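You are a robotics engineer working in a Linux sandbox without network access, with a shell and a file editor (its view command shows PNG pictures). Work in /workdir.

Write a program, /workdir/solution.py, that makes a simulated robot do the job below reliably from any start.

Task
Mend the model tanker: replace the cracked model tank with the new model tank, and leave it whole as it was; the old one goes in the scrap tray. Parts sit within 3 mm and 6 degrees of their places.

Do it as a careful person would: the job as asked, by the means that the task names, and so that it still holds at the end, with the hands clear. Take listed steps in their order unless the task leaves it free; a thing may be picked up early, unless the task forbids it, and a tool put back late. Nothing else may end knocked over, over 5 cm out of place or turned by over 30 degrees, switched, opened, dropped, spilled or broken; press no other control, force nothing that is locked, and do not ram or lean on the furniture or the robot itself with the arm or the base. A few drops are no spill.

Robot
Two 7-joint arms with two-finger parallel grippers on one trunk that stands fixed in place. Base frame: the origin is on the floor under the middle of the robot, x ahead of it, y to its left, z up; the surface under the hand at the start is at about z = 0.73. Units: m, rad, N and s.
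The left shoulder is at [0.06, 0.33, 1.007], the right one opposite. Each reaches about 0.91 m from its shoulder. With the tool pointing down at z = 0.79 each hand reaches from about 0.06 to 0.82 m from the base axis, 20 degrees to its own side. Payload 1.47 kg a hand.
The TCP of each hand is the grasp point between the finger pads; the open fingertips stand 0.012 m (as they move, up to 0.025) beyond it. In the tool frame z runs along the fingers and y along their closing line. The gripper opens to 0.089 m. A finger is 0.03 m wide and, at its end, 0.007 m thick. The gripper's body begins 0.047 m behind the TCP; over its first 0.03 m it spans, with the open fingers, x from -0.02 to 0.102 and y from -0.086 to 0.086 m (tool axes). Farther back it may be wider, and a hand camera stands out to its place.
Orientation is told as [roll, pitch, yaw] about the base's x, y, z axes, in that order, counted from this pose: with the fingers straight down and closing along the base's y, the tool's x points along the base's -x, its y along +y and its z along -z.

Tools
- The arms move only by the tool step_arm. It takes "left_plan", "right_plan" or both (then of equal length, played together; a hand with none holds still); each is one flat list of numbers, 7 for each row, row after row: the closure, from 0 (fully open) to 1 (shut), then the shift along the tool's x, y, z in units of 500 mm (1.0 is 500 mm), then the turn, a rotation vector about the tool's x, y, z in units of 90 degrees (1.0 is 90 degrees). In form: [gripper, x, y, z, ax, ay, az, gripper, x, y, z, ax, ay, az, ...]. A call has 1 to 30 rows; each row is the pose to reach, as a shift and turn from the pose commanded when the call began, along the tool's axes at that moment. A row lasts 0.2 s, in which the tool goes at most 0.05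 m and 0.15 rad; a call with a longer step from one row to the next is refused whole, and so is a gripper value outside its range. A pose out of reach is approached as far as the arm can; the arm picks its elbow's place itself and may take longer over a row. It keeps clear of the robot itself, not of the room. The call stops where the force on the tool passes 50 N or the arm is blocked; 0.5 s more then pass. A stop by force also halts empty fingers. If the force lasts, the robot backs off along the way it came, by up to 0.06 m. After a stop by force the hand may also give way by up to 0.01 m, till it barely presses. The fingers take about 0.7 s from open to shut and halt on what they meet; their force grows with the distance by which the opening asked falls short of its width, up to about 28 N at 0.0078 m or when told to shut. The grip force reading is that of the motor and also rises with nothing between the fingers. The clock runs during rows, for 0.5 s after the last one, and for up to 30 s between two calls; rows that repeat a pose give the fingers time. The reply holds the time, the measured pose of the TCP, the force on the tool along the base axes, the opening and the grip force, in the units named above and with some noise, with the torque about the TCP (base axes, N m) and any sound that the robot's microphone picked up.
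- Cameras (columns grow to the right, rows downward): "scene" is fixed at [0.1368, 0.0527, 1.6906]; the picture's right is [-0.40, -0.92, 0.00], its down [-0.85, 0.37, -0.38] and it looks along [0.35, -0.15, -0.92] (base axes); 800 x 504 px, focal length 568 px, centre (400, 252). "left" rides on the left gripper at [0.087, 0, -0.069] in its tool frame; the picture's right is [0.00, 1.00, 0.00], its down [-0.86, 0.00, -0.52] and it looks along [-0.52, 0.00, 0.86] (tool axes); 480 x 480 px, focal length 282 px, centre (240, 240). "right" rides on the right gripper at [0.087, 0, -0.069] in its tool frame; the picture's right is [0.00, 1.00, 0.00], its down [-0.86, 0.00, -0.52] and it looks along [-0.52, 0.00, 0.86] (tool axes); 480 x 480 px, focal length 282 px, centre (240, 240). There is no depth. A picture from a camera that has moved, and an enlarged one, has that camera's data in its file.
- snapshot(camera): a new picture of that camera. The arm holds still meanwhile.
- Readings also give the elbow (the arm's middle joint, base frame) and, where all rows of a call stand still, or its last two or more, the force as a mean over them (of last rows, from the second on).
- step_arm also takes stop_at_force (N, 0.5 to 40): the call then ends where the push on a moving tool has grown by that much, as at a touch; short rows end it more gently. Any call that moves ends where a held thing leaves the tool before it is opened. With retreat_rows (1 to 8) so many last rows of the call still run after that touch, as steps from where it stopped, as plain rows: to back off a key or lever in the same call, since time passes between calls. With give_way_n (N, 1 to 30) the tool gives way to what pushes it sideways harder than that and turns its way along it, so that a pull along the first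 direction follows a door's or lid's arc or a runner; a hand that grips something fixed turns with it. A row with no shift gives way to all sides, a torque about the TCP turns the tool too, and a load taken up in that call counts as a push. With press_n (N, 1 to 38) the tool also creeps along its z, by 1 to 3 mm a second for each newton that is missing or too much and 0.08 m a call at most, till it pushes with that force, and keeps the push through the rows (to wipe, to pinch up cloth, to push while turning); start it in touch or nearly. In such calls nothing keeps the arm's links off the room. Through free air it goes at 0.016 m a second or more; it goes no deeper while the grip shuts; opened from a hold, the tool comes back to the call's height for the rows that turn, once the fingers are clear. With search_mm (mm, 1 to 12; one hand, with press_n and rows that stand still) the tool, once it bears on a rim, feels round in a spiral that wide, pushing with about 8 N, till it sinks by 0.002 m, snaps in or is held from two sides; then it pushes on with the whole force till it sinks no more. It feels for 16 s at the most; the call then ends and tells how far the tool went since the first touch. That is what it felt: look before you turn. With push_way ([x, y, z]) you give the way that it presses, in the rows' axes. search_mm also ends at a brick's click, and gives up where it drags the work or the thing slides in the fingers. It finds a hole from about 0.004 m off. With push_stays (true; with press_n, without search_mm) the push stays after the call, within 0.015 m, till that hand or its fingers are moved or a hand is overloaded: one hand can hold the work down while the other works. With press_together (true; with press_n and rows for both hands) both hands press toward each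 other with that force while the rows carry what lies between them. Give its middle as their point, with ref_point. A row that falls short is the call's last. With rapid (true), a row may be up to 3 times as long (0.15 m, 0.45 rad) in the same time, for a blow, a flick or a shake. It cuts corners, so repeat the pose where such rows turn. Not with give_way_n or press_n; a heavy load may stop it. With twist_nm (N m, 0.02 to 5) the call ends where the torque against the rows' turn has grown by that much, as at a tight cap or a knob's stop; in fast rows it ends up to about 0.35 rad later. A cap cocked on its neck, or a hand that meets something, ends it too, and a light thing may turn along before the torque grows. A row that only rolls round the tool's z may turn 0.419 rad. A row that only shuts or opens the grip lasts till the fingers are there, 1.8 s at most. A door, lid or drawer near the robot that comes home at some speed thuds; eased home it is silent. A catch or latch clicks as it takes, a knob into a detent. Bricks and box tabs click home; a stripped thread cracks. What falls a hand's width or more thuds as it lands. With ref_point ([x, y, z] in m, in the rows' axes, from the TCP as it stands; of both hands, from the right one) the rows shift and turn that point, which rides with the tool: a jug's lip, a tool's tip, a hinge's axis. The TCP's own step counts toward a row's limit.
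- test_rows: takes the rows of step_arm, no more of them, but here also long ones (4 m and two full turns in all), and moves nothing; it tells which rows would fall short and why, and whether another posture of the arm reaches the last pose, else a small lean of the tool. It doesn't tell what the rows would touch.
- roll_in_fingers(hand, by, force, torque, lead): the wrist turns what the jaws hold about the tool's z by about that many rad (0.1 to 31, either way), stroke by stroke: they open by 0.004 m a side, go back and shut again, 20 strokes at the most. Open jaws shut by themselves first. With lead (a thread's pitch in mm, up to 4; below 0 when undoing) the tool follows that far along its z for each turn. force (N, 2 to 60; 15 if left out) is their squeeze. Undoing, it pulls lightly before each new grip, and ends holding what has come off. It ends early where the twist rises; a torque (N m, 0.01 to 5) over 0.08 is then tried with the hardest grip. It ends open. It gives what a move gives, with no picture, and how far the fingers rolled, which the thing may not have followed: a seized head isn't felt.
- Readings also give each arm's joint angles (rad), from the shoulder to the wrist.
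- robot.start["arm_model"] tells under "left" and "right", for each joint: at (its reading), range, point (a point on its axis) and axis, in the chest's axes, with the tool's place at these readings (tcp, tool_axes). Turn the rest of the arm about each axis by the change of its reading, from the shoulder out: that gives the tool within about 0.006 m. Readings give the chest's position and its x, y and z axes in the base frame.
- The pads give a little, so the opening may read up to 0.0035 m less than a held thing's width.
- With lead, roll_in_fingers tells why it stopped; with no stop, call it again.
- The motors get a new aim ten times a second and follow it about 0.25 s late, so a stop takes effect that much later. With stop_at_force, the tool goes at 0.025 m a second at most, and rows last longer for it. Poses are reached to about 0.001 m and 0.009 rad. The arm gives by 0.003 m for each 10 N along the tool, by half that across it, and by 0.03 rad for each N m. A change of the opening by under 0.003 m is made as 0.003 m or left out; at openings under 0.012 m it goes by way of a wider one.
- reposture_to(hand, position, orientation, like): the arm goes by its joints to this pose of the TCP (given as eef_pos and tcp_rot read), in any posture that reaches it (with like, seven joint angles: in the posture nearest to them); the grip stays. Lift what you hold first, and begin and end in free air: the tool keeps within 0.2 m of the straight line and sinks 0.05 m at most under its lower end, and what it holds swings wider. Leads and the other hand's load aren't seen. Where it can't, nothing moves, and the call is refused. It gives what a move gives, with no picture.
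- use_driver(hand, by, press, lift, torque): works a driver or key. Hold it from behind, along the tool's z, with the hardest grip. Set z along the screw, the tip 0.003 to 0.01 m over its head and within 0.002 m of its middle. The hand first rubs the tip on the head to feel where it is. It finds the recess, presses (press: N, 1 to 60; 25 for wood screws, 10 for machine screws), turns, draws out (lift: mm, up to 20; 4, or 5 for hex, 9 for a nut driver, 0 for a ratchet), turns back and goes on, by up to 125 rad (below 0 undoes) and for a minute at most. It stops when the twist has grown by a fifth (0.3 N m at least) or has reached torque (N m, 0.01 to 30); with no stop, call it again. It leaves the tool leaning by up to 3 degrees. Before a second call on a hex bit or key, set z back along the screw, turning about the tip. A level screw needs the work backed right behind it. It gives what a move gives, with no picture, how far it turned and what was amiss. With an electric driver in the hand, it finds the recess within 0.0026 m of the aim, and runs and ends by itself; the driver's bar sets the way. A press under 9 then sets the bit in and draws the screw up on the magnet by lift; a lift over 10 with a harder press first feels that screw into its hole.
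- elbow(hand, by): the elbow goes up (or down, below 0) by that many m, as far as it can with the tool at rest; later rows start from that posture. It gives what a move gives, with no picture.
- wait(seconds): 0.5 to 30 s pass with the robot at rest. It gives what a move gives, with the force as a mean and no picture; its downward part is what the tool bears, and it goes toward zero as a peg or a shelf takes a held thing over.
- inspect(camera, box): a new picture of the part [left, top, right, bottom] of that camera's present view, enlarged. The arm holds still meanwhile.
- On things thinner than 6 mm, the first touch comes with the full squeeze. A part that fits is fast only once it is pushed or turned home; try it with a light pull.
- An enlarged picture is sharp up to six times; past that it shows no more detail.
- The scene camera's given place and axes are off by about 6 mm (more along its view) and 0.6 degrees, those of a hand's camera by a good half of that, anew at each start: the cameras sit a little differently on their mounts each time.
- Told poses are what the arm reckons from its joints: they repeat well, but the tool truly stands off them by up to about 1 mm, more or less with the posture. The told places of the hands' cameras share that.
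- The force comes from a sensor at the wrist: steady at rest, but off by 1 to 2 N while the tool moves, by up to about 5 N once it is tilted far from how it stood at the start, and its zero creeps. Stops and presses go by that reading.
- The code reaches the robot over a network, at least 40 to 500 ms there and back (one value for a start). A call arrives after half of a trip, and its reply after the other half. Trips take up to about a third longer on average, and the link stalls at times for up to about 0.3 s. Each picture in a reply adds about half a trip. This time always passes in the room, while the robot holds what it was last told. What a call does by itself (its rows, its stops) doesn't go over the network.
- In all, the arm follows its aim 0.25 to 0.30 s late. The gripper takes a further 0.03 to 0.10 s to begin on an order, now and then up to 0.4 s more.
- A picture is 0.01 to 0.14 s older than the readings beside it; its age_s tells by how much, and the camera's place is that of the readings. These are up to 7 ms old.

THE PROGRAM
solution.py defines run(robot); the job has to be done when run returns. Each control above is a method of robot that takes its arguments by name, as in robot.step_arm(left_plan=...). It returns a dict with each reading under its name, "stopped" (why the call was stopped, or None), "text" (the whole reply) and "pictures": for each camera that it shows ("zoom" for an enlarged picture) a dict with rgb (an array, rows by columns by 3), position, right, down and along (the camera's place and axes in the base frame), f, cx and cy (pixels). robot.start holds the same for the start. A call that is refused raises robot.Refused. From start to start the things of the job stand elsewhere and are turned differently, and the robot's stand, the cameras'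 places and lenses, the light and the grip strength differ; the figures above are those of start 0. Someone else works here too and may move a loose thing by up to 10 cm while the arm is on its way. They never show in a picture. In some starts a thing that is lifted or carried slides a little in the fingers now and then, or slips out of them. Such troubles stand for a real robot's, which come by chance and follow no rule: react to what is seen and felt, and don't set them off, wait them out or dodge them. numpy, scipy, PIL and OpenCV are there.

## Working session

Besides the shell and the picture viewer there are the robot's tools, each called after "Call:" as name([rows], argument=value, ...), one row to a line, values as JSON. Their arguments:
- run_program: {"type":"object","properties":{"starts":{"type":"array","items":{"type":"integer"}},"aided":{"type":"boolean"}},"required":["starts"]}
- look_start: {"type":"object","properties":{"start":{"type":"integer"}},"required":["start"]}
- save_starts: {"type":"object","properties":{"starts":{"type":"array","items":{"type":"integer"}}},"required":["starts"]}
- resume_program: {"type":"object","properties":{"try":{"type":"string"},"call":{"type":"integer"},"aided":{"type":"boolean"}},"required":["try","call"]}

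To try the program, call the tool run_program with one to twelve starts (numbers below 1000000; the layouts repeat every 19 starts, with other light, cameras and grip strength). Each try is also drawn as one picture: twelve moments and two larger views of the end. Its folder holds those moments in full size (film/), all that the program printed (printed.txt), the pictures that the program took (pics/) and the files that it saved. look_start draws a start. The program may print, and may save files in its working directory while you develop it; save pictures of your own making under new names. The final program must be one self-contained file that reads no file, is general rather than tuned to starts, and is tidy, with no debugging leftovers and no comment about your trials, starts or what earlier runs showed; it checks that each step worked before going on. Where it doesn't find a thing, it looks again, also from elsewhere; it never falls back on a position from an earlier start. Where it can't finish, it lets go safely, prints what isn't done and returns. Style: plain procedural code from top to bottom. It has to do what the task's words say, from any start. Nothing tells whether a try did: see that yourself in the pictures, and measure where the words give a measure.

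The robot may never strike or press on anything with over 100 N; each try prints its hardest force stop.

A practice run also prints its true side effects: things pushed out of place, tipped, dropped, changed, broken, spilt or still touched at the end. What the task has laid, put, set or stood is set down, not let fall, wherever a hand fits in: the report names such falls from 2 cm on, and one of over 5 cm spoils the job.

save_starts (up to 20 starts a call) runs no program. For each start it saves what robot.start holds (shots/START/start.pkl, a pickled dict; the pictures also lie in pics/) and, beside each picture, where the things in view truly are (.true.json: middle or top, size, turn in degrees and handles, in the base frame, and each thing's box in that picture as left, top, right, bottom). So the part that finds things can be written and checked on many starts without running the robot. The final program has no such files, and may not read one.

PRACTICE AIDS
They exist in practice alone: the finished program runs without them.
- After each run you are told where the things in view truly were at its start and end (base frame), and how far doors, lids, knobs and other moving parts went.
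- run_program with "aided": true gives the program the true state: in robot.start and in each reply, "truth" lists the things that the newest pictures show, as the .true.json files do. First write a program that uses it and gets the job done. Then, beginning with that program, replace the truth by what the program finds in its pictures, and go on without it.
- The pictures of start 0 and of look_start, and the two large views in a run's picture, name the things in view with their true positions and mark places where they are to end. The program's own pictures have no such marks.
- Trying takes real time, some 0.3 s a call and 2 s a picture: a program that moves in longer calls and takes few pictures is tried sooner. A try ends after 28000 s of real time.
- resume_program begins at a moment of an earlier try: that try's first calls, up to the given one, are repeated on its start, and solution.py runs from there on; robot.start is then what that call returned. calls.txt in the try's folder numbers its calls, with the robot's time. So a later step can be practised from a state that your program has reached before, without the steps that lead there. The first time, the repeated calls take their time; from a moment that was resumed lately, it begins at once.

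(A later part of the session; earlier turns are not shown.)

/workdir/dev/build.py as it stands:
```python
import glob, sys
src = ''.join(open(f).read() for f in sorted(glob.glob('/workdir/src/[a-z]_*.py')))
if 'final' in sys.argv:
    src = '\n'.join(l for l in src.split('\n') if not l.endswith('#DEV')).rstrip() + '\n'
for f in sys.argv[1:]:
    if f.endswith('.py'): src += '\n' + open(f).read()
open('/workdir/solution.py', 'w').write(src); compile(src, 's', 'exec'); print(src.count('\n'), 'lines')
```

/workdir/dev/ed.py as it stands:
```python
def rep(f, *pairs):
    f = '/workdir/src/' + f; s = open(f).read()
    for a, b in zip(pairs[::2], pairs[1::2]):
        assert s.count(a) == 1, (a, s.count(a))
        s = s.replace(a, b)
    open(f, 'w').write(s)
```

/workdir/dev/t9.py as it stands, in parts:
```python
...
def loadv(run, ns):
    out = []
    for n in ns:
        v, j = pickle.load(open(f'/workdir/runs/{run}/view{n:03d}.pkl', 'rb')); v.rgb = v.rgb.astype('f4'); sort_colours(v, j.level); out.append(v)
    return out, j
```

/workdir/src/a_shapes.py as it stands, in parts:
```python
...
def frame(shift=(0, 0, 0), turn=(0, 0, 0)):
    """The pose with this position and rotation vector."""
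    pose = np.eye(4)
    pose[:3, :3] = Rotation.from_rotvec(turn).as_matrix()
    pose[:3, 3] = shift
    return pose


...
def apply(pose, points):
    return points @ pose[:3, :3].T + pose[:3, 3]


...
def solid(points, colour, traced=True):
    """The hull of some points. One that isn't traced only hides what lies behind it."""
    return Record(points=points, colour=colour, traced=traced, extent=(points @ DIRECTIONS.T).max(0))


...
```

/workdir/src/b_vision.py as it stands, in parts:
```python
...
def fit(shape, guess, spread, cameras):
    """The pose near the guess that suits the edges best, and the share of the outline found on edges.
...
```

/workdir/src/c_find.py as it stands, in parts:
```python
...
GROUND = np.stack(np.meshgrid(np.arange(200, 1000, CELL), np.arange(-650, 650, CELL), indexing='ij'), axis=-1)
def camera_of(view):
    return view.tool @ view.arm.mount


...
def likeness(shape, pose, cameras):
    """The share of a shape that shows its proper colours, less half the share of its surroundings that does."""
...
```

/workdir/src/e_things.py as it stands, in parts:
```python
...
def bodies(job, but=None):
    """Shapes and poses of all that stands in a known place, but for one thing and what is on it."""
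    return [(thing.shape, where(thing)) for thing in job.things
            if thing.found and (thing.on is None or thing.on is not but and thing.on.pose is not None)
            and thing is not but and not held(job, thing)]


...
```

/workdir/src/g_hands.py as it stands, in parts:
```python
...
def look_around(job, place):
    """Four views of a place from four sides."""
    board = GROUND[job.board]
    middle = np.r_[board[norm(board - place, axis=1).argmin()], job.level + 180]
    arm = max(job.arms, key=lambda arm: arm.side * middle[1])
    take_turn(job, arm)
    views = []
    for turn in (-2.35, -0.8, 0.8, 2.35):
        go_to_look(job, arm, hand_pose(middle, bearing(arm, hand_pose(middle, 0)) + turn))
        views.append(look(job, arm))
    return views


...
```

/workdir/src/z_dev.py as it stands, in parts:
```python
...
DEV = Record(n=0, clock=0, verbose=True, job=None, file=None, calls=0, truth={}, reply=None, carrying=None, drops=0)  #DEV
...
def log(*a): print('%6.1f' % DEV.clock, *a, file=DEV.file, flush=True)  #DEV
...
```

View /workdir/runs/025_start3/film.png

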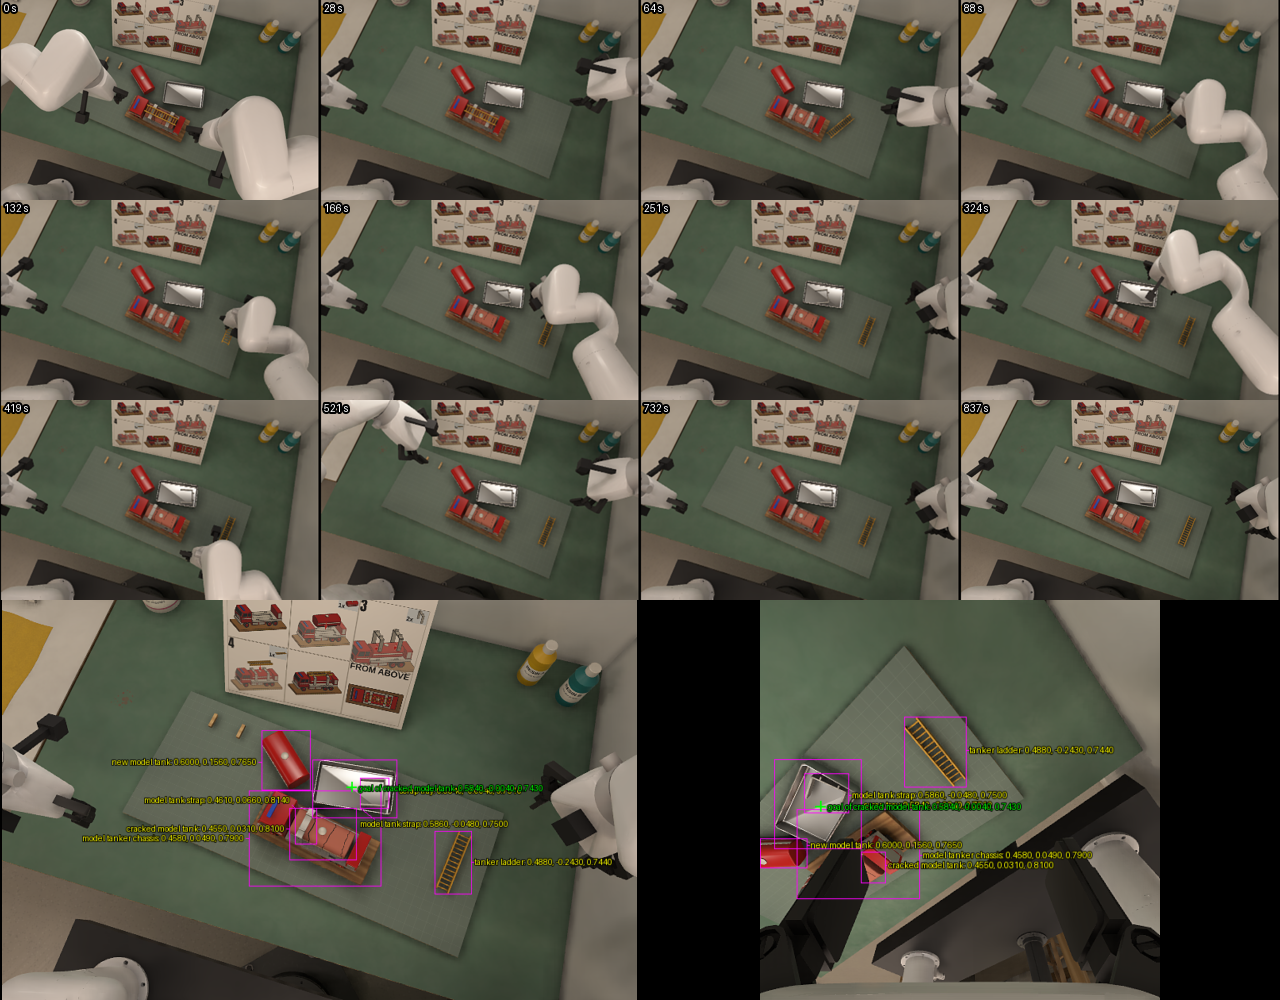

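```bash
cd /workdir; for r in 025_start1 025_start15 025_start7 024_start2 024_start10; do dev/sum.sh $r | cut -c1-330; done; grep -h "locate" runs/02[45]*/log.txt | awk '{for(i=1;i<=NF;i++) if($i ~ /^[01]\.[0-9][0-9]$/){ if($i<0.55 && $i>0.25) print; break}}' | cut -c1-150 | head -70
```

```text
== 025_start1

 18.2 ladder False R.0 R.0 st-0.8 pk 
 57.5 rear strap False R.0 <pop> p4.5:0.5 p9:-0.2 R.0 st-0.2 pk 
 90.0 front strap False R.2 p4.5:-5.9 <pop> BR p6:-0.2 p10:-1.1 p14:-1.0 R.1 !! the front strap slipped out of the fingers {front s0.47} 
 213.4 front strap False L.0 L.0 st-1.7 pk 
 246.3 cracked tank True R.0 R.0 st-1.0 {scrap s0.47} OK 0.6 -1.2 -1.0 
 284.4 new tank True L.2 L.1 !! the new tank slipped out of the fingers {chassis s0.47} 
 350.3 new tank True R.3 R.3 d-0.9 OK 1.5 -0.6 -2.3 !! the new tank does not sit in its place 
 424.4 new tank True R.0 HOLD[1.4, 0.1, 2.4, 0.0, 0.1, 0.0] R.0 d-0.2 OK 0.3 -0.5 -0.1 
 467.5 front strap True R.0 R.0 d0.8 <snap> P15.9 OK -0.2 0.0 0.1 
 523.5 rear strap True R.0 R.0 !! the rear strap slipped out of the fingers 
 607.5 rear strap True R.5w14c8 R.5w14c8 HOLD[0.1, 8.0, -11.7, 0.4, 0.1, -0.0] st-10.6 pk 
 646.2 rear strap True R.0 R.0 HOLD[-4.3, -0.1, 6.5, -0.1, -1.5, 0.0] R.0 d0.9 <snap> P23.5 OK 0.1 -0.2 0.3 
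 715.1 ladder True R.0 R.0 d1.1 OK -0.4 0.5 0.5 END
== 025_start15

 18.2 ladder False L.0 L.0 st-1.4 pk 
 60.4 rear strap False R.0 <pop> p4.5:-0.1 p9:0.1 R.0 !! the rear strap slipped out of the fingers {rear s0.04} {rear s0.40} 
 154.4 rear strap False R.6w62c10 {rear s0.19} {rear s0.26} !! the rear strap is not where it was {rear s0.43} 
 208.6 rear strap False R.5 {rear s0.43} R.6 st-0.9 pk 
 246.7 front strap False L.0 p4.5:-6.1 <pop> BR p6:-0.3 p10:-0.5 p14:-0.5 L.0 st-1.1 pk 
 311.9 cracked tank True R.0 R.0 {scrap s0.48} st0.6 OK 0.4 -0.1 0.7 
 345.4 new tank True L.0 L.0 d0.1 OK 0.6 -0.5 -2.0 
 387.2 front strap True L.0 L.0 d0.6 <snap> P24.3 OK 0.2 -0.1 -0.0 
 444.9 rear strap True R.0 R.0 d0.2 <snap> P25.3 OK 0.5 -0.1 -0.1 
 505.9 ladder True R.0 R.0 !! the ladder slipped out of the fingers 
 559.9 ladder True L.0 HOLD[0.3, -0.0, -3.1, 0.0, 0.4, 0.0] L.0 d0.8 OK 0.8 0.2 0.1 END
== 025_start15

 18.2 ladder False L.0 L.0 st-1.4 pk 
 60.4 rear strap False R.0 <pop> p4.5:-0.1 p9:0.1 R.0 !! the rear strap slipped out of the fingers {rear s0.04} {rear s0.40} 
 154.4 rear strap False R.6w62c10 {rear s0.19} {rear s0.26} !! the rear strap is not where it was {rear s0.43} 
 208.6 rear strap False R.5 {rear s0.43} R.6 st-0.9 pk 
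 246.7 front strap False L.0 p4.5:-6.1 <pop> BR p6:-0.3 p10:-0.5 p14:-0.5 L.0 st-1.1 pk 
 311.9 cracked tank True R.0 R.0 {scrap s0.48} st0.6 OK 0.4 -0.1 0.7 
 345.4 new tank True L.0 L.0 d0.1 OK 0.6 -0.5 -2.0 
 387.2 front strap True L.0 L.0 d0.6 <snap> P24.3 OK 0.2 -0.1 -0.0 
 444.9 rear strap True R.0 R.0 d0.2 <snap> P25.3 OK 0.5 -0.1 -0.1 
 505.9 ladder True R.0 R.0 !! the ladder slipped out of the fingers 
 559.9 ladder True L.0 HOLD[0.3, -0.0, -3.1, 0.0, 0.4, 0.0] L.0 d0.8 OK 0.8 0.2 0.1 END
== 025_start7
{chassis s0.49} 
 20.1 ladder False R.0 HOLD[-0.5, -0.0, -2.1, 0.0, 0.1, -0.0] R.0 st-0.4 pk 
 71.1 rear strap False R.0 <pop> <snap> p4.5:-5.6 BR p6:-10.1 p10:-14.7 <pop> p14:0.1 R.0 st-0.5 pk 
 151.9 front strap False R.2 <pop> p4.5:-0.8 p9:-1.1 HOLD[1.2, -0.1, -3.5, -0.1, -1.8, -0.0] R.1 !! the front strap slipped out of the fingers {chassis s0.41} {front s0.48} 
 244.8 front strap False R.4 R.4 !! the front strap slipped out of the fingers {front s0.42} 
 327.0 front strap False L.6 {front s0.28} {front s0.32} L.6 {front s0.23} {front s0.33} L.6 {front s0.29} L.6 HOLD[3.1, 0.0, -0.1, -0.0, -2.0, -0.0] st1.8 pk 
 384.0 cracked tank True R.0 R.0 {scrap s0.49} st0.8 {scrap s0.47} OK 0.2 -1.3 0.7 
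 426.3 new tank True L.3 L.4 !! the new tank slipped out of the fingers 
 492.1 new tank True L.4 L.4 d0.0 OK -0.1 -0.1 0.2 
 548.4 front strap True R.2 R.2 HOLD[-2.6, 0.0, -0.8, -0.0, 5.4, -0.0] d-0.6 <snap> P15.2 OK -0.1 -0.0 -0.5 
 616.8 rear strap True R.0 R.0 d3.6 HOLD[0.4, -0.0, -2.6, 0.0, 0.2, 0.0] d6.7 d-0.1 <snap> P15.8 OK -0.1 -0.1 -0.4 
 708.6 ladder True R.0 R.0 HOLD[0.2, -0.0, -3.5, -0.0, -0.2, 0.1] d-0.0 OK -0.2 0.2 0.4 {chassis s0.41} END
== 024_start2

 21.1 ladder False L.0 L.0 !! the ladder slipped out of the fingers 
 103.3 ladder False L.3w10c13 L.3w10c13 st1.4 pk 
 149.8 rear strap False R.0 <pop> p4.5:2.5 p9:-0.2 R.0 st-1.2 pk 
 192.0 front strap False L.0 <pop> p4.5:-0.2 p9:0.4 L.0 st0.5 pk 
 234.1 cracked tank True R.0 R.0 st-1.4 {scrap s0.48} OK 2.4 -1.1 -1.4 
 280.9 new tank True L.0 L.0 d0.3 OK -0.1 0.4 -0.9 
 330.5 front strap True L.0 L.0 d0.3 <snap> P17.4 OK -0.1 -0.0 -0.3 
 396.7 rear strap True R.0 R.0 !! the chassis has moved R.1 st-1.8 pk 
 477.0 rear strap True R.0 R.0 d0.7 <snap> P27.9 OK 0.1 0.1 0.4 
 554.6 ladder True R.0 R.0 R.0 !! the ladder slipped out of the fingers 
 662.6 ladder True L.0 L.0 d-0.5 OK 0.2 0.4 0.3 END
== 024_start10

 18.0 ladder False L.0 L.0 st-0.3 pk 
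 56.3 rear strap False R.0 <pop> p4.5:-0.5 p9:-0.5 HOLD[0.1, 0.1, -4.2, -0.0, -0.5, 0.0] R.0 st-0.3 pk 
 89.8 front strap False R.1 p4.5:-6.3 BR <pop> p6:-0.1 p10:-1.7 p14:-2.2 R.1 st-0.2 pk 
 146.6 cracked tank True R.0 R.0 st1.1 {scrap s0.48} OK 0.4 -0.1 0.5 
 180.4 new tank True L.0 L.0 !! the new tank slipped out of the fingers {chassis s0.49} 
 244.2 new tank True R.3 R.3 !! the new tank slipped out of the fingers {chassis s0.43} 
 316.2 new tank True 
 316.2 drag new tank left [ 536.9 -19.2 869.8 -168.8 180. ] [-40. 0. 0.] dragged [-40.4 0.4 0.4] F [0.4, 0.0, 0.1] {new s0.24} {new s0.28} !! the new tank is not where it was 
 387.4 new tank True 
 387.4 drag new tank left [ 523. -17.3 870.4 -168.8 180. ] [-40. 0. 0.] dragged [-39.7 0. -0.1] F [0.4, -0.2, -0.1] {new s0.20} {new s0.36} 
 421.9 drag new tank left [ 565.5 -23.4 816. -168.8 180. ] [38.64 10.35 0. ] dragged [39.3 10.7 -0.4] F [0.2, -0.5, 0.2] {new s0.00} {new s0.00} !! the new tank is not where it was {chassis s0.49} 
 499.2 new tank True L.9w49c8 L.9w49c8 HOLD[-1.3, -2.2, -0.0, 0.0, -0.2, 4.0] st-1.5 pk 
 541.8 new tank True L.9 L.9 d-1.2 OK -0.1 -0.3 -0.2 
 587.4 front strap True R.0 R.0 !! the front strap slipped out of the fingers {front s0.02} {front s0.04} 
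 698.6 front strap True L.7w62c6 {front s0.48} L.7w62c6 st0.2 {front s0.45} pk 
 739.5 front strap True L.5 {front s0.48} L.5 st0.4 pk 
 766.7 front strap True L.0 L.0 d0.9 <snap> P19.3 OK -0.1 0.3 0.7 
 825.9 rear strap True R.0 R.0 d1.5 <snap> P18.4 OK 0.3 -0.1 0.5 
 882.2 ladder True R.0 R.0 d-0.0 OK -0.2 -0.0 0.7 END
 164.2 locate chassis 0.50 [659.5 -74.4 740.9 -91.5   0.1] ERR [-0.  -0.4  2.3] yaw -0.5 tilt 0
 184.5 locate front strap 0.51 [641.4 134.5 798.9 -91.7 177.2] ERR [ 0.8 -1.   0.2] yaw 0.3 tilt 180
 379.6 locate chassis 0.50 [659.3 -74.3 740.6 -91.3   0.1] ERR [-0.3 -0.3  2.1] yaw -0.3 tilt 0
 399.7 locate front strap 0.44 [638.3 133.1 799.7 -91.1 176.3] ERR [-1.9 -1.2  1. ] yaw -0.1 tilt 180
 564.1 locate chassis 0.52 [659.4 -74.4 741.2 -91.4   0. ] ERR [-0.1 -0.4  2.6] yaw -0.4 tilt 0
 677.1 locate front strap 0.38 [640.5 124.7 740.9 -99.4   0. ] ERR [ -0.5 -10.3   1.6] yaw -8.4 tilt 180
 760.1 locate chassis 0.51 [659.5 -74.2 741.1 -91.4   0. ] ERR [-0.1 -0.2  2.5] yaw -0.4 tilt 0
 170.9 locate scrap tray 0.51 [ 451.2 -231.5  737.2   88.7    0. ] ERR [-0.8  1.5 -1.8] yaw -0.3 tilt 0
 180.4 locate scrap tray 0.48 [ 451.2 -231.6  737.3   88.7    0.1] ERR [-0.8  1.4 -1.7] yaw -0.3 tilt 0
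 222.2 locate chassis 0.49 [526.   -8.5 739.7 -89.1   0. ] ERR [-1.2 -0.5  1.1] yaw -0.1 tilt 0
 294.1 locate chassis 0.43 [526.4  -8.4 739.5 -89.2   0.1] ERR [-0.8 -0.4  0.9] yaw -0.2 tilt 0
 351.4 locate new tank 0.28 [ 495.4  -37.2  798.9 -169.8   51. ] ERR [-26.2  -2.8  -2.3] yaw 0.2 tilt 51
 421.9 locate new tank 0.36 [ 569.6  -26.8  739.2 -125.     0. ] ERR [ 54.6 -13.8 -52.1] yaw 45.0 tilt 51
 450.5 locate chassis 0.49 [526.2  -8.7 740.  -89.2   0. ] ERR [-1.  -0.7  1.4] yaw -0.2 tilt 0
 715.7 locate front strap 0.48 [257.3 115.5 788.4 -90.2 179.9] ERR [ 0.3  1.5 -1.3] yaw -0.2 tilt 180
 739.5 locate front strap 0.45 [535.6 238.6 746.   49.1  90. ] ERR [-1.9  0.2 -0. ] yaw 14.1 tilt 90
 743.2 locate front strap 0.48 [536.3 239.  745.6 139.9  90. ] ERR [-1.2  0.5 -0.4] yaw -75.1 tilt 90
 832.7 locate rear strap 0.53 [ 559.9 -217.7  738.1    1.4    0. ] ERR [-0.1 -0.7 -1.2] yaw 0.4 tilt 0
  18.0 locate chassis 0.54 [ 589.2  -15.9  739.9 -103.1    0. ] ERR [-0.8 -0.3  1.3] yaw -0.1 tilt 0
 318.9 locate chassis 0.54 [ 589.6  -15.3  740.7 -103.     0. ] ERR [-0.4  0.2  2.1] yaw 0.0 tilt 0
 538.9 locate chassis 0.52 [ 589.6  -15.5  740.8 -103.     0.1] ERR [-0.4  0.1  2.2] yaw 0.0 tilt 0
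 754.7 locate chassis 0.54 [ 589.4  -15.5  740.9 -103.     0.1] ERR [-0.6  0.1  2.3] yaw 0.0 tilt 0
 269.4 locate scrap tray 0.53 [ 506.3 -227.5  740.    89.6    0. ] ERR [1.3 2.5 1. ] yaw 0.6 tilt 0
 280.9 locate scrap tray 0.48 [ 505.2 -229.1  739.7   89.5    0. ] ERR [0.2 0.9 0.7] yaw 0.5 tilt 0
 436.3 locate chassis 0.52 [591.9  13.9 738.7 -91.1   0.1] ERR [-0.7  0.9  0.1] yaw -0.1 tilt 0
 458.5 locate rear strap 0.50 [463.7 190.7 738.8  -0.9   0. ] ERR [-1.3  0.7 -0.5] yaw 0.1 tilt 0
 732.7 locate chassis 0.54 [591.9  11.4 740.1 -90.9   0.1] ERR [-0.9 -2.6  1.4] yaw 0.1 tilt 0
 166.2 locate chassis 0.51 [660.2 -74.2 740.7 -91.5   0.1] ERR [ 0.6 -0.3  2.1] yaw -0.5 tilt 0
 185.9 locate front strap 0.47 [512.7  69.5 740.9 -91.1   0.6] ERR [ 1.  -0.3  1.6] yaw -0.1 tilt 0
 213.4 locate front strap 0.50 [512.7  69.5 738.7 -91.3   0. ] ERR [ 0.7 -0.5 -0.6] yaw -0.3 tilt 0
 274.1 locate scrap tray 0.52 [ 563.6 -327.9  740.3   89.7    0. ] ERR [1.6 0.2 1.3] yaw 0.7 tilt 0
 284.4 locate scrap tray 0.47 [ 563.3 -327.9  739.9   90.     0.1] ERR [1.3 0.1 0.9] yaw 1.0 tilt 0
 327.4 locate chassis 0.47 [660.3 -74.1 741.1 -91.    0.1] ERR [ 0.6 -0.1  2.5] yaw 0.0 tilt 0
 558.0 locate chassis 0.52 [659.3 -74.9 741.  -91.    0. ] ERR [-0.4  0.   2.4] yaw 0.0 tilt 0
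 651.3 locate rear strap 0.54 [505.1  66.8 731.7 -91.1   2.2] ERR [ 1.6 -5.2 -7.6] yaw -0.1 tilt 0
 154.4 locate rear strap 0.40 [328.1 -63.7 741.3  16.   92.4] ERR [-0.2 -0.1  3.1] yaw -75.0 tilt 90
 170.2 locate rear strap 0.26 [328.5 -62.7 738.9  17.7  93. ] ERR [0.4 0.9 0.4] yaw -73.3 tilt 90
 208.6 locate rear strap 0.43 [328.6 -63.5 735.6 -21.   89.9] ERR [ 0.5  0.2 -1.3] yaw 68.0 tilt 90
 221.9 locate rear strap 0.43 [328.9 -63.4 736.3  79.7  90.1] ERR [ 0.8  0.2 -0.7] yaw -11.3 tilt 90
 335.5 locate scrap tray 0.48 [ 556.2 -280.7  738.   -89.3    0. ] ERR [-1.8  0.3 -1. ] yaw -0.3 tilt 0
 413.0 locate chassis 0.54 [ 589.2  -17.1  739.1 -103.3    0. ] ERR [0.3 0.3 0.5] yaw -0.3 tilt 0
 453.5 locate rear strap 0.54 [ 655.8 -195.   738.6 -148.3    0. ] ERR [ 0.8 -0.  -0.7] yaw -0.3 tilt 0
 637.8 locate chassis 0.53 [ 589.4  -15.8  739.6 -103.3    0. ] ERR [0.5 0.7 1. ] yaw -0.3 tilt 0
  19.4 locate chassis 0.48 [454.9  30.3 739.4 -99.9   0. ] ERR [0.  0.1 0.8] yaw 0.1 tilt 0
 183.4 locate chassis 0.42 [ 455.3   31.   739.7 -100.3    0. ] ERR [0.5 0.7 1.1] yaw -0.3 tilt 0
 236.2 locate rear strap 0.36 [587.7 -80.9 757.8 -48.7  88.6] ERR [ 36.1 -47.1   8.5] yaw -56.7 tilt 90
 256.9 locate rear strap 0.37 [585.2 -83.2 757.8 -43.1  89. ] ERR [ 33.7 -49.7   8.3] yaw -51.1 tilt 90
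 288.5 locate chassis 0.51 [455.   30.9 740.3 -99.9   0. ] ERR [ 0.1 -0.4  1.7] yaw 0.1 tilt 0
 443.4 locate chassis 0.47 [ 455.4   31.2  739.9 -100.2    0. ] ERR [ 0.6 -0.   1.3] yaw -0.2 tilt 0
 692.4 locate chassis 0.53 [455.   30.9 740.3 -99.9   0. ] ERR [ 0.1 -0.4  1.7] yaw 0.1 tilt 0
  20.1 locate chassis 0.49 [671.1 -70.4 738.  -91.1   0.1] ERR [ 0.4  0.6 -0.6] yaw -0.1 tilt 0
 193.3 locate chassis 0.41 [667.6 -71.5 737.8 -91.5   0. ] ERR [-1.   0.5 -0.8] yaw 0.5 tilt 0
 193.3 locate ladder 0.52 [560.6  22.  740.4  88.6   0. ] ERR [-0.4 -1.   1.3] yaw 0.6 tilt 0
 216.9 locate front strap 0.48 [ 537.8  -30.3  748.2 -132.8   83.5] ERR [-0.2 -0.8 -1.4] yaw -0.8 tilt 83
 302.4 locate chassis 0.52 [667.4 -71.2 737.3 -91.8   0.1] ERR [-1.1  0.8 -1.3] yaw 0.2 tilt 0
 327.0 locate front strap 0.42 [562.7  12.  749.1 -48.1  83. ] ERR [ 0.1 -1.6  0.8] yaw 38.9 tilt 78
 347.4 locate front strap 0.28 [563.3  12.1 747.7 -48.4  83.1] ERR [ 0.8 -1.4 -0.7] yaw 38.6 tilt 78
 349.8 locate front strap 0.32 [563.2  12.6 748.5 -51.4  82.9] ERR [ 0.7 -0.9  0.2] yaw 35.6 tilt 78
 355.5 locate front strap 0.33 [563.   13.  748.3 -53.8  82.7] ERR [ 0.5 -0.6  0.1] yaw 33.2 tilt 78
 358.0 locate front strap 0.29 [563.2  12.5 748.  -58.7  82.7] ERR [ 0.9 -1.1 -0.2] yaw 28.3 tilt 78
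 415.4 locate scrap tray 0.49 [ 641.4 -346.6  737.6   92.9    0. ] ERR [ 0.4  1.4 -1.4] yaw 0.9 tilt 0
 426.3 locate scrap tray 0.47 [ 640.6 -347.   737.6   92.7    0.2] ERR [-0.4  1.  -1.4] yaw 0.7 tilt 0
 468.7 locate front strap 0.54 [559.8 144.  738.2 -94.9   0. ] ERR [-0.2 -3.  -1.1] yaw 0.1 tilt 0
 776.3 locate chassis 0.41 [667.4 -72.  737.  -91.7   0. ] ERR [-0.   1.  -1.6] yaw 0.3 tilt 0
```

```bash
cd /workdir; cat dev/o_collect.py; grep -h "judge chassis" runs/025*/log.txt | awk '{print $4,$5}' | sort | uniq -c | sort -k2,2 | awk '{printf "%s/%s ", $2,$3}'; echo; grep -h "judge scrap" runs/025*/log.txt | awk '{printf "%s/%s ", $5,$6}'; echo; grep -h -B6 "locate chassis 0.4" runs/025_start7/log.txt | cut -c1-200
```

```text
DROPS, DROP_P = 9, dict(strap=1, ladder=1, tank=1)
def run(robot):
    job = new_job(robot); start_log(job); survey(job); cases = []
    def true_places(part):
        key = {'cracked tank': 'cracked', 'new tank': 'new model', 'ladder': 'ladder'}.get(part.name, 'strap')
        return [np.r_[np.array(t['centre']) * 1000, t['yaw'], t['tilt']] for t in DEV.truth if key in t['name'] and 'centre' in t]
    order = [job.ladder, job.straps[1], job.straps[0], job.tanks[0], job.tanks[1]]
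    for part in order:
        home = part in job.tanks
        try:
            pick_up(job, part, home)
            carry(job, part.on, home)
        except (RuntimeError, robot.Refused) as e: log('TROUBLE', e)
        if part.found: return
        try:
            clear_hands(job); n = DEV.n; seen = []
            for arm in sorted(job.arms, key=lambda arm: arm.resting):
                rest(job, arm); go_to_look(job, arm, hand_pose((500, 230 * arm.side, 1040), -arm.side * QUARTER, 0.54))
            for arm in job.arms: look(job, arm); seen += true_places(part)
            for thing in (job.chassis, job.tray): pass
            look_around(job, where(part)[:3, 3]); seen += true_places(part)
            known = [apply(where(p), corners_of(p.shape).mean(0)) for p in job.straps if p is not part and part in job.straps]
            seen = [s for s in seen if all(norm(s[:2] - k[:2]) > 14 for k in known)]
            if not seen: return
            t = seen[-1]
            look_around(job, t[:3] + DEV.rng.normal(0, 8, 3))
            cases.append(dict(part=job.parts.index(part), first=n, truth=t)); pickle.dump(cases, open('cases.pkl', 'wb'))
            print(part.name, t.round(), 'believed', where(part)[:2, 3].round())
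            mid = (corners_of(part.shape).min(0) + corners_of(part.shape).max(0)) / 2
            part.pose, part.found = frame(t[:3], (0, 0, np.radians(t[3]))) @ frame(-mid), True
            if t[2] > 785 and norm(t[:2] - where(job.chassis)[:2, 3]) < 90: 
                if part is not job.tanks[0]: return
        except (RuntimeError, robot.Refused) as e: print(e); return
0.10/0.31 0.11/0.24 0.14/0.18 0.15/0.41 0.16/0.21 0.16/0.28 0.19/0.40 0.20/0.58 0.21/0.58 0.22/0.48 0.23/0.32 0.23/0.43 0.23/0.47 0.23/0.49 0.23/0.55 0.23/0.61 0.23/0.65 0.23/0.42 0.24/0.20 0.24/0.28 0.24/0.33 0.24/0.34 0.24/0.60 0.24/0.63 0.25/0.46 0.25/0.58 0.25/0.60 0.26/0.33 0.26/0.60 0.26/0.61 0.26/0.66 0.26/0.62 0.27/0.55 0.27/0.64 0.28/0.21 0.28/0.30 0.28/0.41 0.28/0.47 0.28/0.48 0.28/0.64 0.28/0.68 0.28/0.63 0.29/0.27 0.29/0.66 0.30/0.43 0.30/0.44 0.30/0.45 0.30/0.48 0.30/0.66 0.30/0.69 0.30/0.67 0.31/0.61 0.31/0.62 0.31/0.65 0.31/0.70 0.32/0.43 0.32/0.47 0.32/0.56 0.32/0.60 0.32/0.73 0.33/0.41 0.33/0.47 0.33/0.65 0.33/0.67 0.34/0.71 0.35/0.52 0.37/0.54 0.39/0.52 0.40/0.60 0.41/0.66 0.41/0.72 0.43/0.82 0.45/0.82 0.45/0.84 0.46/0.76 0.46/0.84 0.47/0.76 0.48/0.73 0.50/0.87 0.51/0.84 0.51/0.87 0.53/0.86 0.55/0.76 0.55/0.88 0.55/0.83 0.55/0.86 0.56/0.86 0.56/0.87 0.56/0.88 0.57/0.76 0.57/0.87 0.60/0.84 0.60/0.87 0.61/0.92 0.61/0.81 0.62/0.74 0.62/0.79 0.63/0.74 0.63/0.83 0.63/0.86 0.63/0.72 0.64/0.83 0.64/0.86 0.64/0.89 0.65/0.73 0.65/0.84 0.65/0.85 0.65/0.91 0.66/0.73 0.66/0.93 0.66/0.86 0.67/0.73 0.67/0.85 0.68/0.85 0.68/0.88 0.69/0.75 0.69/0.89 0.71/0.95 0.72/0.80 0.73/0.90 0.73/0.95 0.73/0.99 0.74/0.97 0.75/0.90 0.75/0.79 0.76/0.81 0.76/0.87 0.76/0.93 0.76/0.94 0.76/0.96 0.77/0.81 0.77/0.85 0.77/0.87 0.77/0.89 0.78/0.83 0.78/0.85 0.78/0.94 0.78/0.96 0.79/0.75 0.79/0.81 0.79/0.84 0.79/0.91 0.79/0.97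 0.80/0.83 0.81/0.78 0.81/0.84 0.81/0.86 0.82/0.83 0.83/0.82 0.84/0.88 0.85/0.91 0.86/0.85 0.86/0.94 0.86/0.96 0.88/0.84 0.88/0.89 0.88/0.92 0.88/0.96 0.88/0.97 0.89/0.82 0.93/0.82 0.95/0.99 0.96/0.93 
0.97/0.89 0.87/0.88 0.32/0.79 0.35/0.82 0.97/0.89 0.56/0.87 0.10/0.48 0.09/0.49 0.16/0.35 0.20/0.31 0.52/0.81 0.12/0.03 0.11/0.06 0.13/0.26 0.13/0.27 0.86/0.81 0.92/0.85 0.91/0.86 0.94/0.81 0.97/0.90 0.94/0.89 0.32/0.80 0.32/0.76 0.98/0.89 0.86/0.89 0.51/0.87 0.15/0.31 0.11/0.40 0.20/0.35 0.12/0.35 0.63/0.86 0.10/0.22 0.10/0.32 0.11/0.04 0.11/0.06 0.82/0.87 0.86/0.88 0.62/0.90 0.39/0.82 0.42/0.85 0.52/0.89 0.68/0.90 0.68/0.90 0.34/0.81 0.53/0.84 0.55/0.81 0.80/0.89 0.41/0.75 0.75/0.91 0.32/0.84 0.48/0.74 0.51/0.82 0.78/0.89 0.84/0.89 0.74/0.91 0.86/0.90 0.80/0.91 0.85/0.90 0.97/0.90 0.79/0.88 0.44/0.84 0.40/0.79 0.98/0.93 0.92/0.88 0.52/0.89 0.08/0.42 0.23/0.33 0.16/0.46 0.12/0.38 0.51/0.87 0.15/0.29 0.14/0.17 0.11/0.18 0.10/0.15 0.80/0.88 0.87/0.83 
  20.1 view 3 c12
  20.1 board 0.68 [640. -90.] 2.0
  20.1    judge chassis 0.57 0.76 at [671.1 -70.4 738.  -91.1   0.1] moved [-3.57 -0.9  -0.98  0.06  0.02 -1.13]
  20.1    judge chassis 0.37 0.54 at [659.2 -71.6 739.1 -97.6   0. ] moved [1.04 3.39 0.07 0.01 0.   2.39]
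  20.1    judge chassis 0.32 0.47 at [684.7 -71.4 738.6 -82.6   0. ] moved [ 0.83 -3.54 -0.37 -0.    0.01 -2.59]
  20.1    judge chassis 0.28 0.30 at [674.8 142.8 738.   89.2   0. ] moved [ 4.81 -2.85 -0.96 -0.01  0.   -0.81]
  20.1 locate chassis 0.49 [671.1 -70.4 738.  -91.1   0.1] ERR [ 0.4  0.6 -0.6] yaw -0.1 tilt 0
--
 193.3 board 0.63 [640. -90.] 2.0
 193.3    judge chassis 0.45 0.82 at [667.6 -71.5 737.8 -91.5   0. ] moved [-0.35 -0.4  -0.82  0.03  0.01  0.02]
 193.3    judge chassis 0.43 0.82 at [670.5 -70.9 737.2 -90.3   0. ] moved [-3.13  2.53 -1.41  0.02 -0.02 -0.27]
 193.3    judge chassis 0.31 0.62 at [653.9 -70.2 739.1 -99.7   0. ] moved [-4.1   1.22  0.49  0.01 -0.    0.35]
 193.3    judge chassis 0.28 0.64 at [684.6 -71.5 738.8 -82.1   0. ] moved [-3.09 -2.95  0.25  0.    0.01 -2.09]
 193.3    judge chassis 0.23 0.32 at [674.3 143.7 737.4  89.4   0. ] moved [ 5.73 -6.35 -1.19  0.    0.01 -0.61]
 193.3 locate chassis 0.41 [667.6 -71.5 737.8 -91.5   0. ] ERR [-1.   0.5 -0.8] yaw 0.5 tilt 0
--
 776.3 view 75 c347
 776.3 board 0.70 [640. -90.] 2.0
 776.3    judge chassis 0.46 0.76 at [667.2 -72.2 737.2 -91.8   0.1] moved [-0.85  0.14 -1.43  0.02 -0.06 -0.03]
 776.3    judge chassis 0.47 0.76 at [667.4 -72.  737.  -91.7   0. ] moved [-1.98 -0.56 -1.7   0.01 -0.04 -1.74]
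 776.3    judge chassis 0.32 0.60 at [656.3 -74.  739.4 -98.    0. ] moved [-0.77  4.23  0.76 -0.01  0.02  1.98]
 776.3    judge chassis 0.28 0.48 at [688.8 -73.5 738.  -79.5   0. ] moved [-0.36  0.84 -0.7   0.   -0.01  0.5 ]
 776.3 locate chassis 0.41 [667.4 -72.  737.  -91.7   0. ] ERR [-0.   1.  -1.6] yaw 0.3 tilt 0
```

```bash
cd /workdir; head -30 dev/t9.py; cat dev/t14.py | head -40; ls -d runs/* | awk -F/ '{print substr($2,1,3)}' | uniq -c | tail -12 | tr '\n' ' '
```

```text
exec(open('/workdir/dev/lib.py').read())
DEV.file = sys.stdout
def loadv(run, ns):
    out = []
    for n in ns:
        v, j = pickle.load(open(f'/workdir/runs/{run}/view{n:03d}.pkl', 'rb')); v.rgb = v.rgb.astype('f4'); sort_colours(v, j.level); out.append(v)
    return out, j
exec(open('/workdir/dev/t9.py').read())
import re
from multiprocessing import Pool
cv2.setNumThreads(1); DEV.file = open('/tmp/log.txt', 'w')
items = []
for f in sorted(glob.glob('/workdir/runs/02[024]_*/log.txt')):
    n = []; 
    for l in open(f):
        m = re.search(r' view (\d+) ', l)
        if m: n.append(int(m.group(1)))
        elif re.search(r' c\d+ (left|right)', l): n = []
        m = re.search(r'locate chassis \S+ \[(.*?)\] ERR \[(.*?)\]', l)
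        if m and len(n) == 1: items.append((f.split('/')[-2], n[0], np.array(m.group(1).split(), float), np.array(m.group(2).split(), float)))
def one(it):
    run, n, at, e = it; (v,), job = loadv(run, [n]); ch = job.chassis; true = at[:3] - e; out = []
    rng = np.random.default_rng(n)
    for mode in (0, 1):
        errs = []
        for k in (-3, 0, 3):
            guess, spread = expectation(job, ch); guess = guess @ frame((k, k / 3, 0))
            riders = [p for p in job.parts if p.on is ch and p.found]
            joined = [p for p in riders if mode and p is not job.ladder]
            shape = ch.shape + [solid(apply(p.pose, s.points), s.colour, s.traced) for p in joined for s in p.shape]
            others = bodies(job, ch) + [(p.shape, guess @ p.pose) for p in riders if p not in joined]
            pose, sup = fit(shape, guess, spread, [(v, camera_of(v), v.own + others)])
            errs.append(np.r_[(pose[:3, 3] - true) @ pose[:3, :3], sup])
        out.append(errs)
    return out
with Pool(2) as p: R = np.array(p.map(one, items))
print(len(items))
for mode in (0, 1):
    E = R[:, mode]; print('mode', mode, 'rms', np.sqrt((E[..., :3] ** 2).mean((0, 1))), 'support', E[..., 3].mean(), 'n>2mm', (abs(E[..., :2]).max(2) > 2).sum(0), 'spread>1', (np.ptp(E[..., 0], axis=1) > 1).sum())
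for it, r in zip(items, R):
    if abs(r[1, :, :2]).max() > 2: print(it[:2], r[0, :, 0], r[1, :, 0], r[1, :, 2], r[1, :, 3])
      1 014       6 015       2 016       8 017      12 018       1 019       2 020       2 021       3 022       8 023       4 024       4 025 
```

```bash
cd /workdir; cat > dev/t15.py <<'E'
exec(open('/workdir/dev/t9.py').read())
import re
from multiprocessing import Pool
cv2.setNumThreads(1); DEV.file = open('/tmp/log.txt', 'w')
items = []
for f in sorted(glob.glob('/workdir/runs/02[0-9]_*/log.txt') + glob.glob('/workdir/runs/018_*/log.txt')):
    n = []; k = 0
    for l in open(f):
        m = re.search(r' view (\d+) ', l)
        if m: n.append(int(m.group(1)))
        elif re.search(r' c\d+ (left|right)', l): n = []
        m = re.search(r'locate chassis \S+ \[(.*?)\] ERR \[(.*?)\]', l)
        if m and len(n) >= 2 and k < 2: k += 1; items.append((f.split('/')[-2], n[-2:], np.array(m.group(1).split(), float), np.array(m.group(2).split(), float)))
def one(it):
    run, n, at, e = it
    try: views, job = loadv(run, n)
    except Exception as x: return None
    ch = job.chassis
    for t in job.things:
        if not hasattr(t, 'fallen'): t.fallen = False
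    guess = frame(at[:3], (0, 0, np.radians(at[3])))
    shape = ch.shape + [solid(apply(part.pose, piece.points), piece.colour, piece.traced and part is not job.ladder) for part in job.parts if part.on is ch and part.found for piece in part.shape]
    cams = [(v, camera_of(v), v.own + bodies(job, ch)) for v in views]
    sp = (3, 3, 1.2, .003, .003, .02)
    p, s = fit(shape, guess, sp, cams)
    per = [fit(shape, p, sp, [c]) for c in cams]
    return [s] + [x[1] for x in per] + [likeness(shape, p, cams)] + list((per[0][0] - per[1][0])[:3, 3])
with Pool(2) as p: R = p.map(one, items)
for it, r in zip(items, R): print(it[0], it[1], None if r is None else np.round(r, 2))
E
OMP_NUM_THREADS=1 OPENBLAS_NUM_THREADS=1 python dev/t15.py
```

```text
multiprocessing.pool.RemoteTraceback: 
"""
Traceback (most recent call last):
  File "/workdir/dev/t15.py", line 22, in one
    shape = ch.shape + [solid(apply(part.pose, piece.points), piece.colour, piece.traced and part is not job.ladder) for part in job.parts if part.on is ch and part.found for piece in part.shape]
                                                                                                         ^^^^^^^^^^
AttributeError: 'types.SimpleNamespace' object has no attribute 'ladder'
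"""

The above exception was the direct cause of the following exception:

Traceback (most recent call last):
  File "/workdir/dev/t15.py", line 28, in <module>
    with Pool(2) as p: R = p.map(one, items)
                           ~~~~~^^^^^^^^^^^^
AttributeError: 'types.SimpleNamespace' object has no attribute 'ladder'
```

```bash
cd /workdir; sed -i "s/part is not job.ladder/part.name != 'ladder'/" dev/t15.py; OMP_NUM_THREADS=1 OPENBLAS_NUM_THREADS=1 python dev/t15.py 2>&1 | tail -70
```

```text
018_start10 [2, 3] [ 0.75  0.88  0.74  0.74 -0.7  -1.62 -0.55]
018_start11 [2, 3] [ 0.64  0.83  0.77  0.68  0.56 -3.62 -0.37]
018_start14 [2, 3] [ 0.69  0.82  0.61  0.77  0.2  -1.71  1.29]
018_start15 [2, 3] [ 0.73  0.76  0.82  0.76  0.59 -1.59  0.01]
018_start16 [2, 3] [ 0.67  0.61  0.75  0.77  0.03 -2.01  0.05]
018_start17 [2, 3] [ 0.65  0.79  0.59  0.78 -0.5  -1.77  0.96]
018_start18 [2, 3] [ 0.72  0.82  0.73  0.79 -0.58 -1.45  1.02]
018_start19 [2, 3] [ 0.53  0.66  0.66  0.73 -0.25 -4.08 -0.21]
018_start6 [2, 3] [ 0.37  0.42  0.37  0.49 -0.61 -1.16  0.25]
018_start6 [4, 5] [ 0.53  0.72  0.66  0.69 -0.07 -4.48  0.14]
018_start7 [2, 3] [ 0.53  0.67  0.68  0.73  1.21 -5.05  0.5 ]
018_start7 [11, 12] [ 0.46  0.58  0.68  0.8   1.38 -3.97  1.6 ]
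018_start8 [2, 3] [ 0.79  0.72  0.88  0.79  0.41 -1.39  0.61]
018_start9 [2, 3] [ 0.57  0.81  0.68  0.69 -1.84 -4.44 -0.39]
020_start16 [2, 3] [ 0.62  0.71  0.82  0.73  0.48 -4.74 -1.04]
020_start16 [40, 41] [ 0.66  0.74  0.75  0.76 -0.25 -1.7   0.91]
020_start6 [2, 3] [ 0.49  0.69  0.72  0.68  0.51 -4.63 -0.57]
020_start6 [43, 44] [ 0.61  0.76  0.63  0.68 -0.42 -4.35  0.02]
021_start1 [2, 3] [ 0.56  0.72  0.64  0.8  -1.54 -1.18  0.65]
021_start1 [14, 15] [ 0.5   0.56  0.66  0.83 -0.56 -1.23  1.12]
021_start2 [2, 3] [ 0.73  0.89  0.77  0.69  0.51 -3.24  0.28]
021_start2 [6, 7] [ 0.6   0.79  0.68  0.77  0.59 -3.88  0.32]
022_start1 [2, 3] [ 0.62  0.67  0.68  0.8  -1.01 -0.92  0.6 ]
022_start1 [14, 15] [ 0.56  0.56  0.65  0.84 -0.86 -0.86  0.71]
022_start2 [2, 3] [ 0.69  0.86  0.78  0.73  1.01 -2.2   0.02]
022_start2 [6, 7] [ 0.62  0.79  0.67  0.77  0.3  -4.22  0.2 ]
022_start3 [2, 3] [ 0.58  0.74  0.62  0.77  1.61 -1.49 -0.36]
022_start3 [6, 7] [ 0.69  0.86  0.64  0.83  1.02 -1.43 -0.37]
023_start10 [2, 3] [ 0.78  0.85  0.76  0.74 -0.49 -1.6  -0.59]
023_start12 [2, 3] [ 0.69  0.57  0.8   0.8  -0.32 -0.68  0.21]
023_start13 [2, 3] [ 0.71  0.79  0.73  0.74 -0.47 -1.45  0.86]
023_start14 [2, 3] [ 0.7   0.83  0.64  0.77  0.11 -2.    1.13]
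023_start4 [2, 3] [ 0.64  0.71  0.67  0.76  0.73 -1.39  1.31]
023_start5 [2, 3] [ 0.64  0.8   0.81  0.75  0.92 -3.42 -0.16]
023_start8 [2, 3] [ 0.84  0.78  0.88  0.79  0.51 -0.95  0.47]
023_start9 [2, 3] [ 0.59  0.83  0.69  0.7  -1.73 -3.98 -0.6 ]
024_start1 [2, 3] [ 0.56  0.67  0.72  0.76 -1.33 -2.81  0.14]
024_start1 [14, 15] [ 0.55  0.58  0.68  0.84 -1.7  -1.2   0.92]
024_start10 [2, 3] [ 0.77  0.88  0.8   0.72 -0.33 -3.14 -0.19]
024_start10 [22, 23] [ 0.55  0.65  0.53  0.77 -0.47 -1.23 -0.11]
024_start15 [2, 3] [ 0.65  0.75  0.8   0.75  0.89 -1.67 -0.18]
024_start15 [10, 11] [ 0.64  0.71  0.71  0.81  0.63 -1.64 -0.49]
024_start2 [2, 3] [ 0.68  0.87  0.75  0.7   1.14 -3.07  0.13]
024_start2 [6, 7] [ 0.56  0.76  0.67  0.77  0.84 -4.17  0.32]
025_start1 [2, 3] [ 0.61  0.7   0.67  0.81 -1.11 -0.95  0.65]
025_start1 [14, 15] [ 0.55  0.56  0.65  0.83 -1.36 -1.06  0.95]
025_start15 [2, 3] [ 0.7   0.76  0.8   0.75  0.73 -1.55 -0.09]
025_start15 [10, 11] [ 0.62  0.68  0.7   0.81  1.07 -1.95 -0.58]
025_start3 [2, 3] [ 0.55  0.74  0.57  0.76  2.61 -1.57 -0.36]
025_start3 [6, 7] [ 0.65  0.83  0.6   0.83  1.42 -1.71 -0.93]
025_start7 [2, 3] [ 0.58  0.67  0.67  0.75  0.22 -4.24  0.45]
025_start7 [14, 15] [ 0.48  0.47  0.67  0.81  1.78 -4.14  0.59]
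```

```bash
cd /workdir; python - <<'E'
exec(open('dev/ed.py').read())
rep('g_hands.py', '''    """Four views of a place from four sides."""
    board = GROUND[job.board]
''', '''    """Four views of a place from four sides, from over the board and not so near that the elbow swings out."""
    board = GROUND[job.board & (GROUND[..., 0] > 420)]
''')
E
python dev/build.py
```

```text
1647 lines
```

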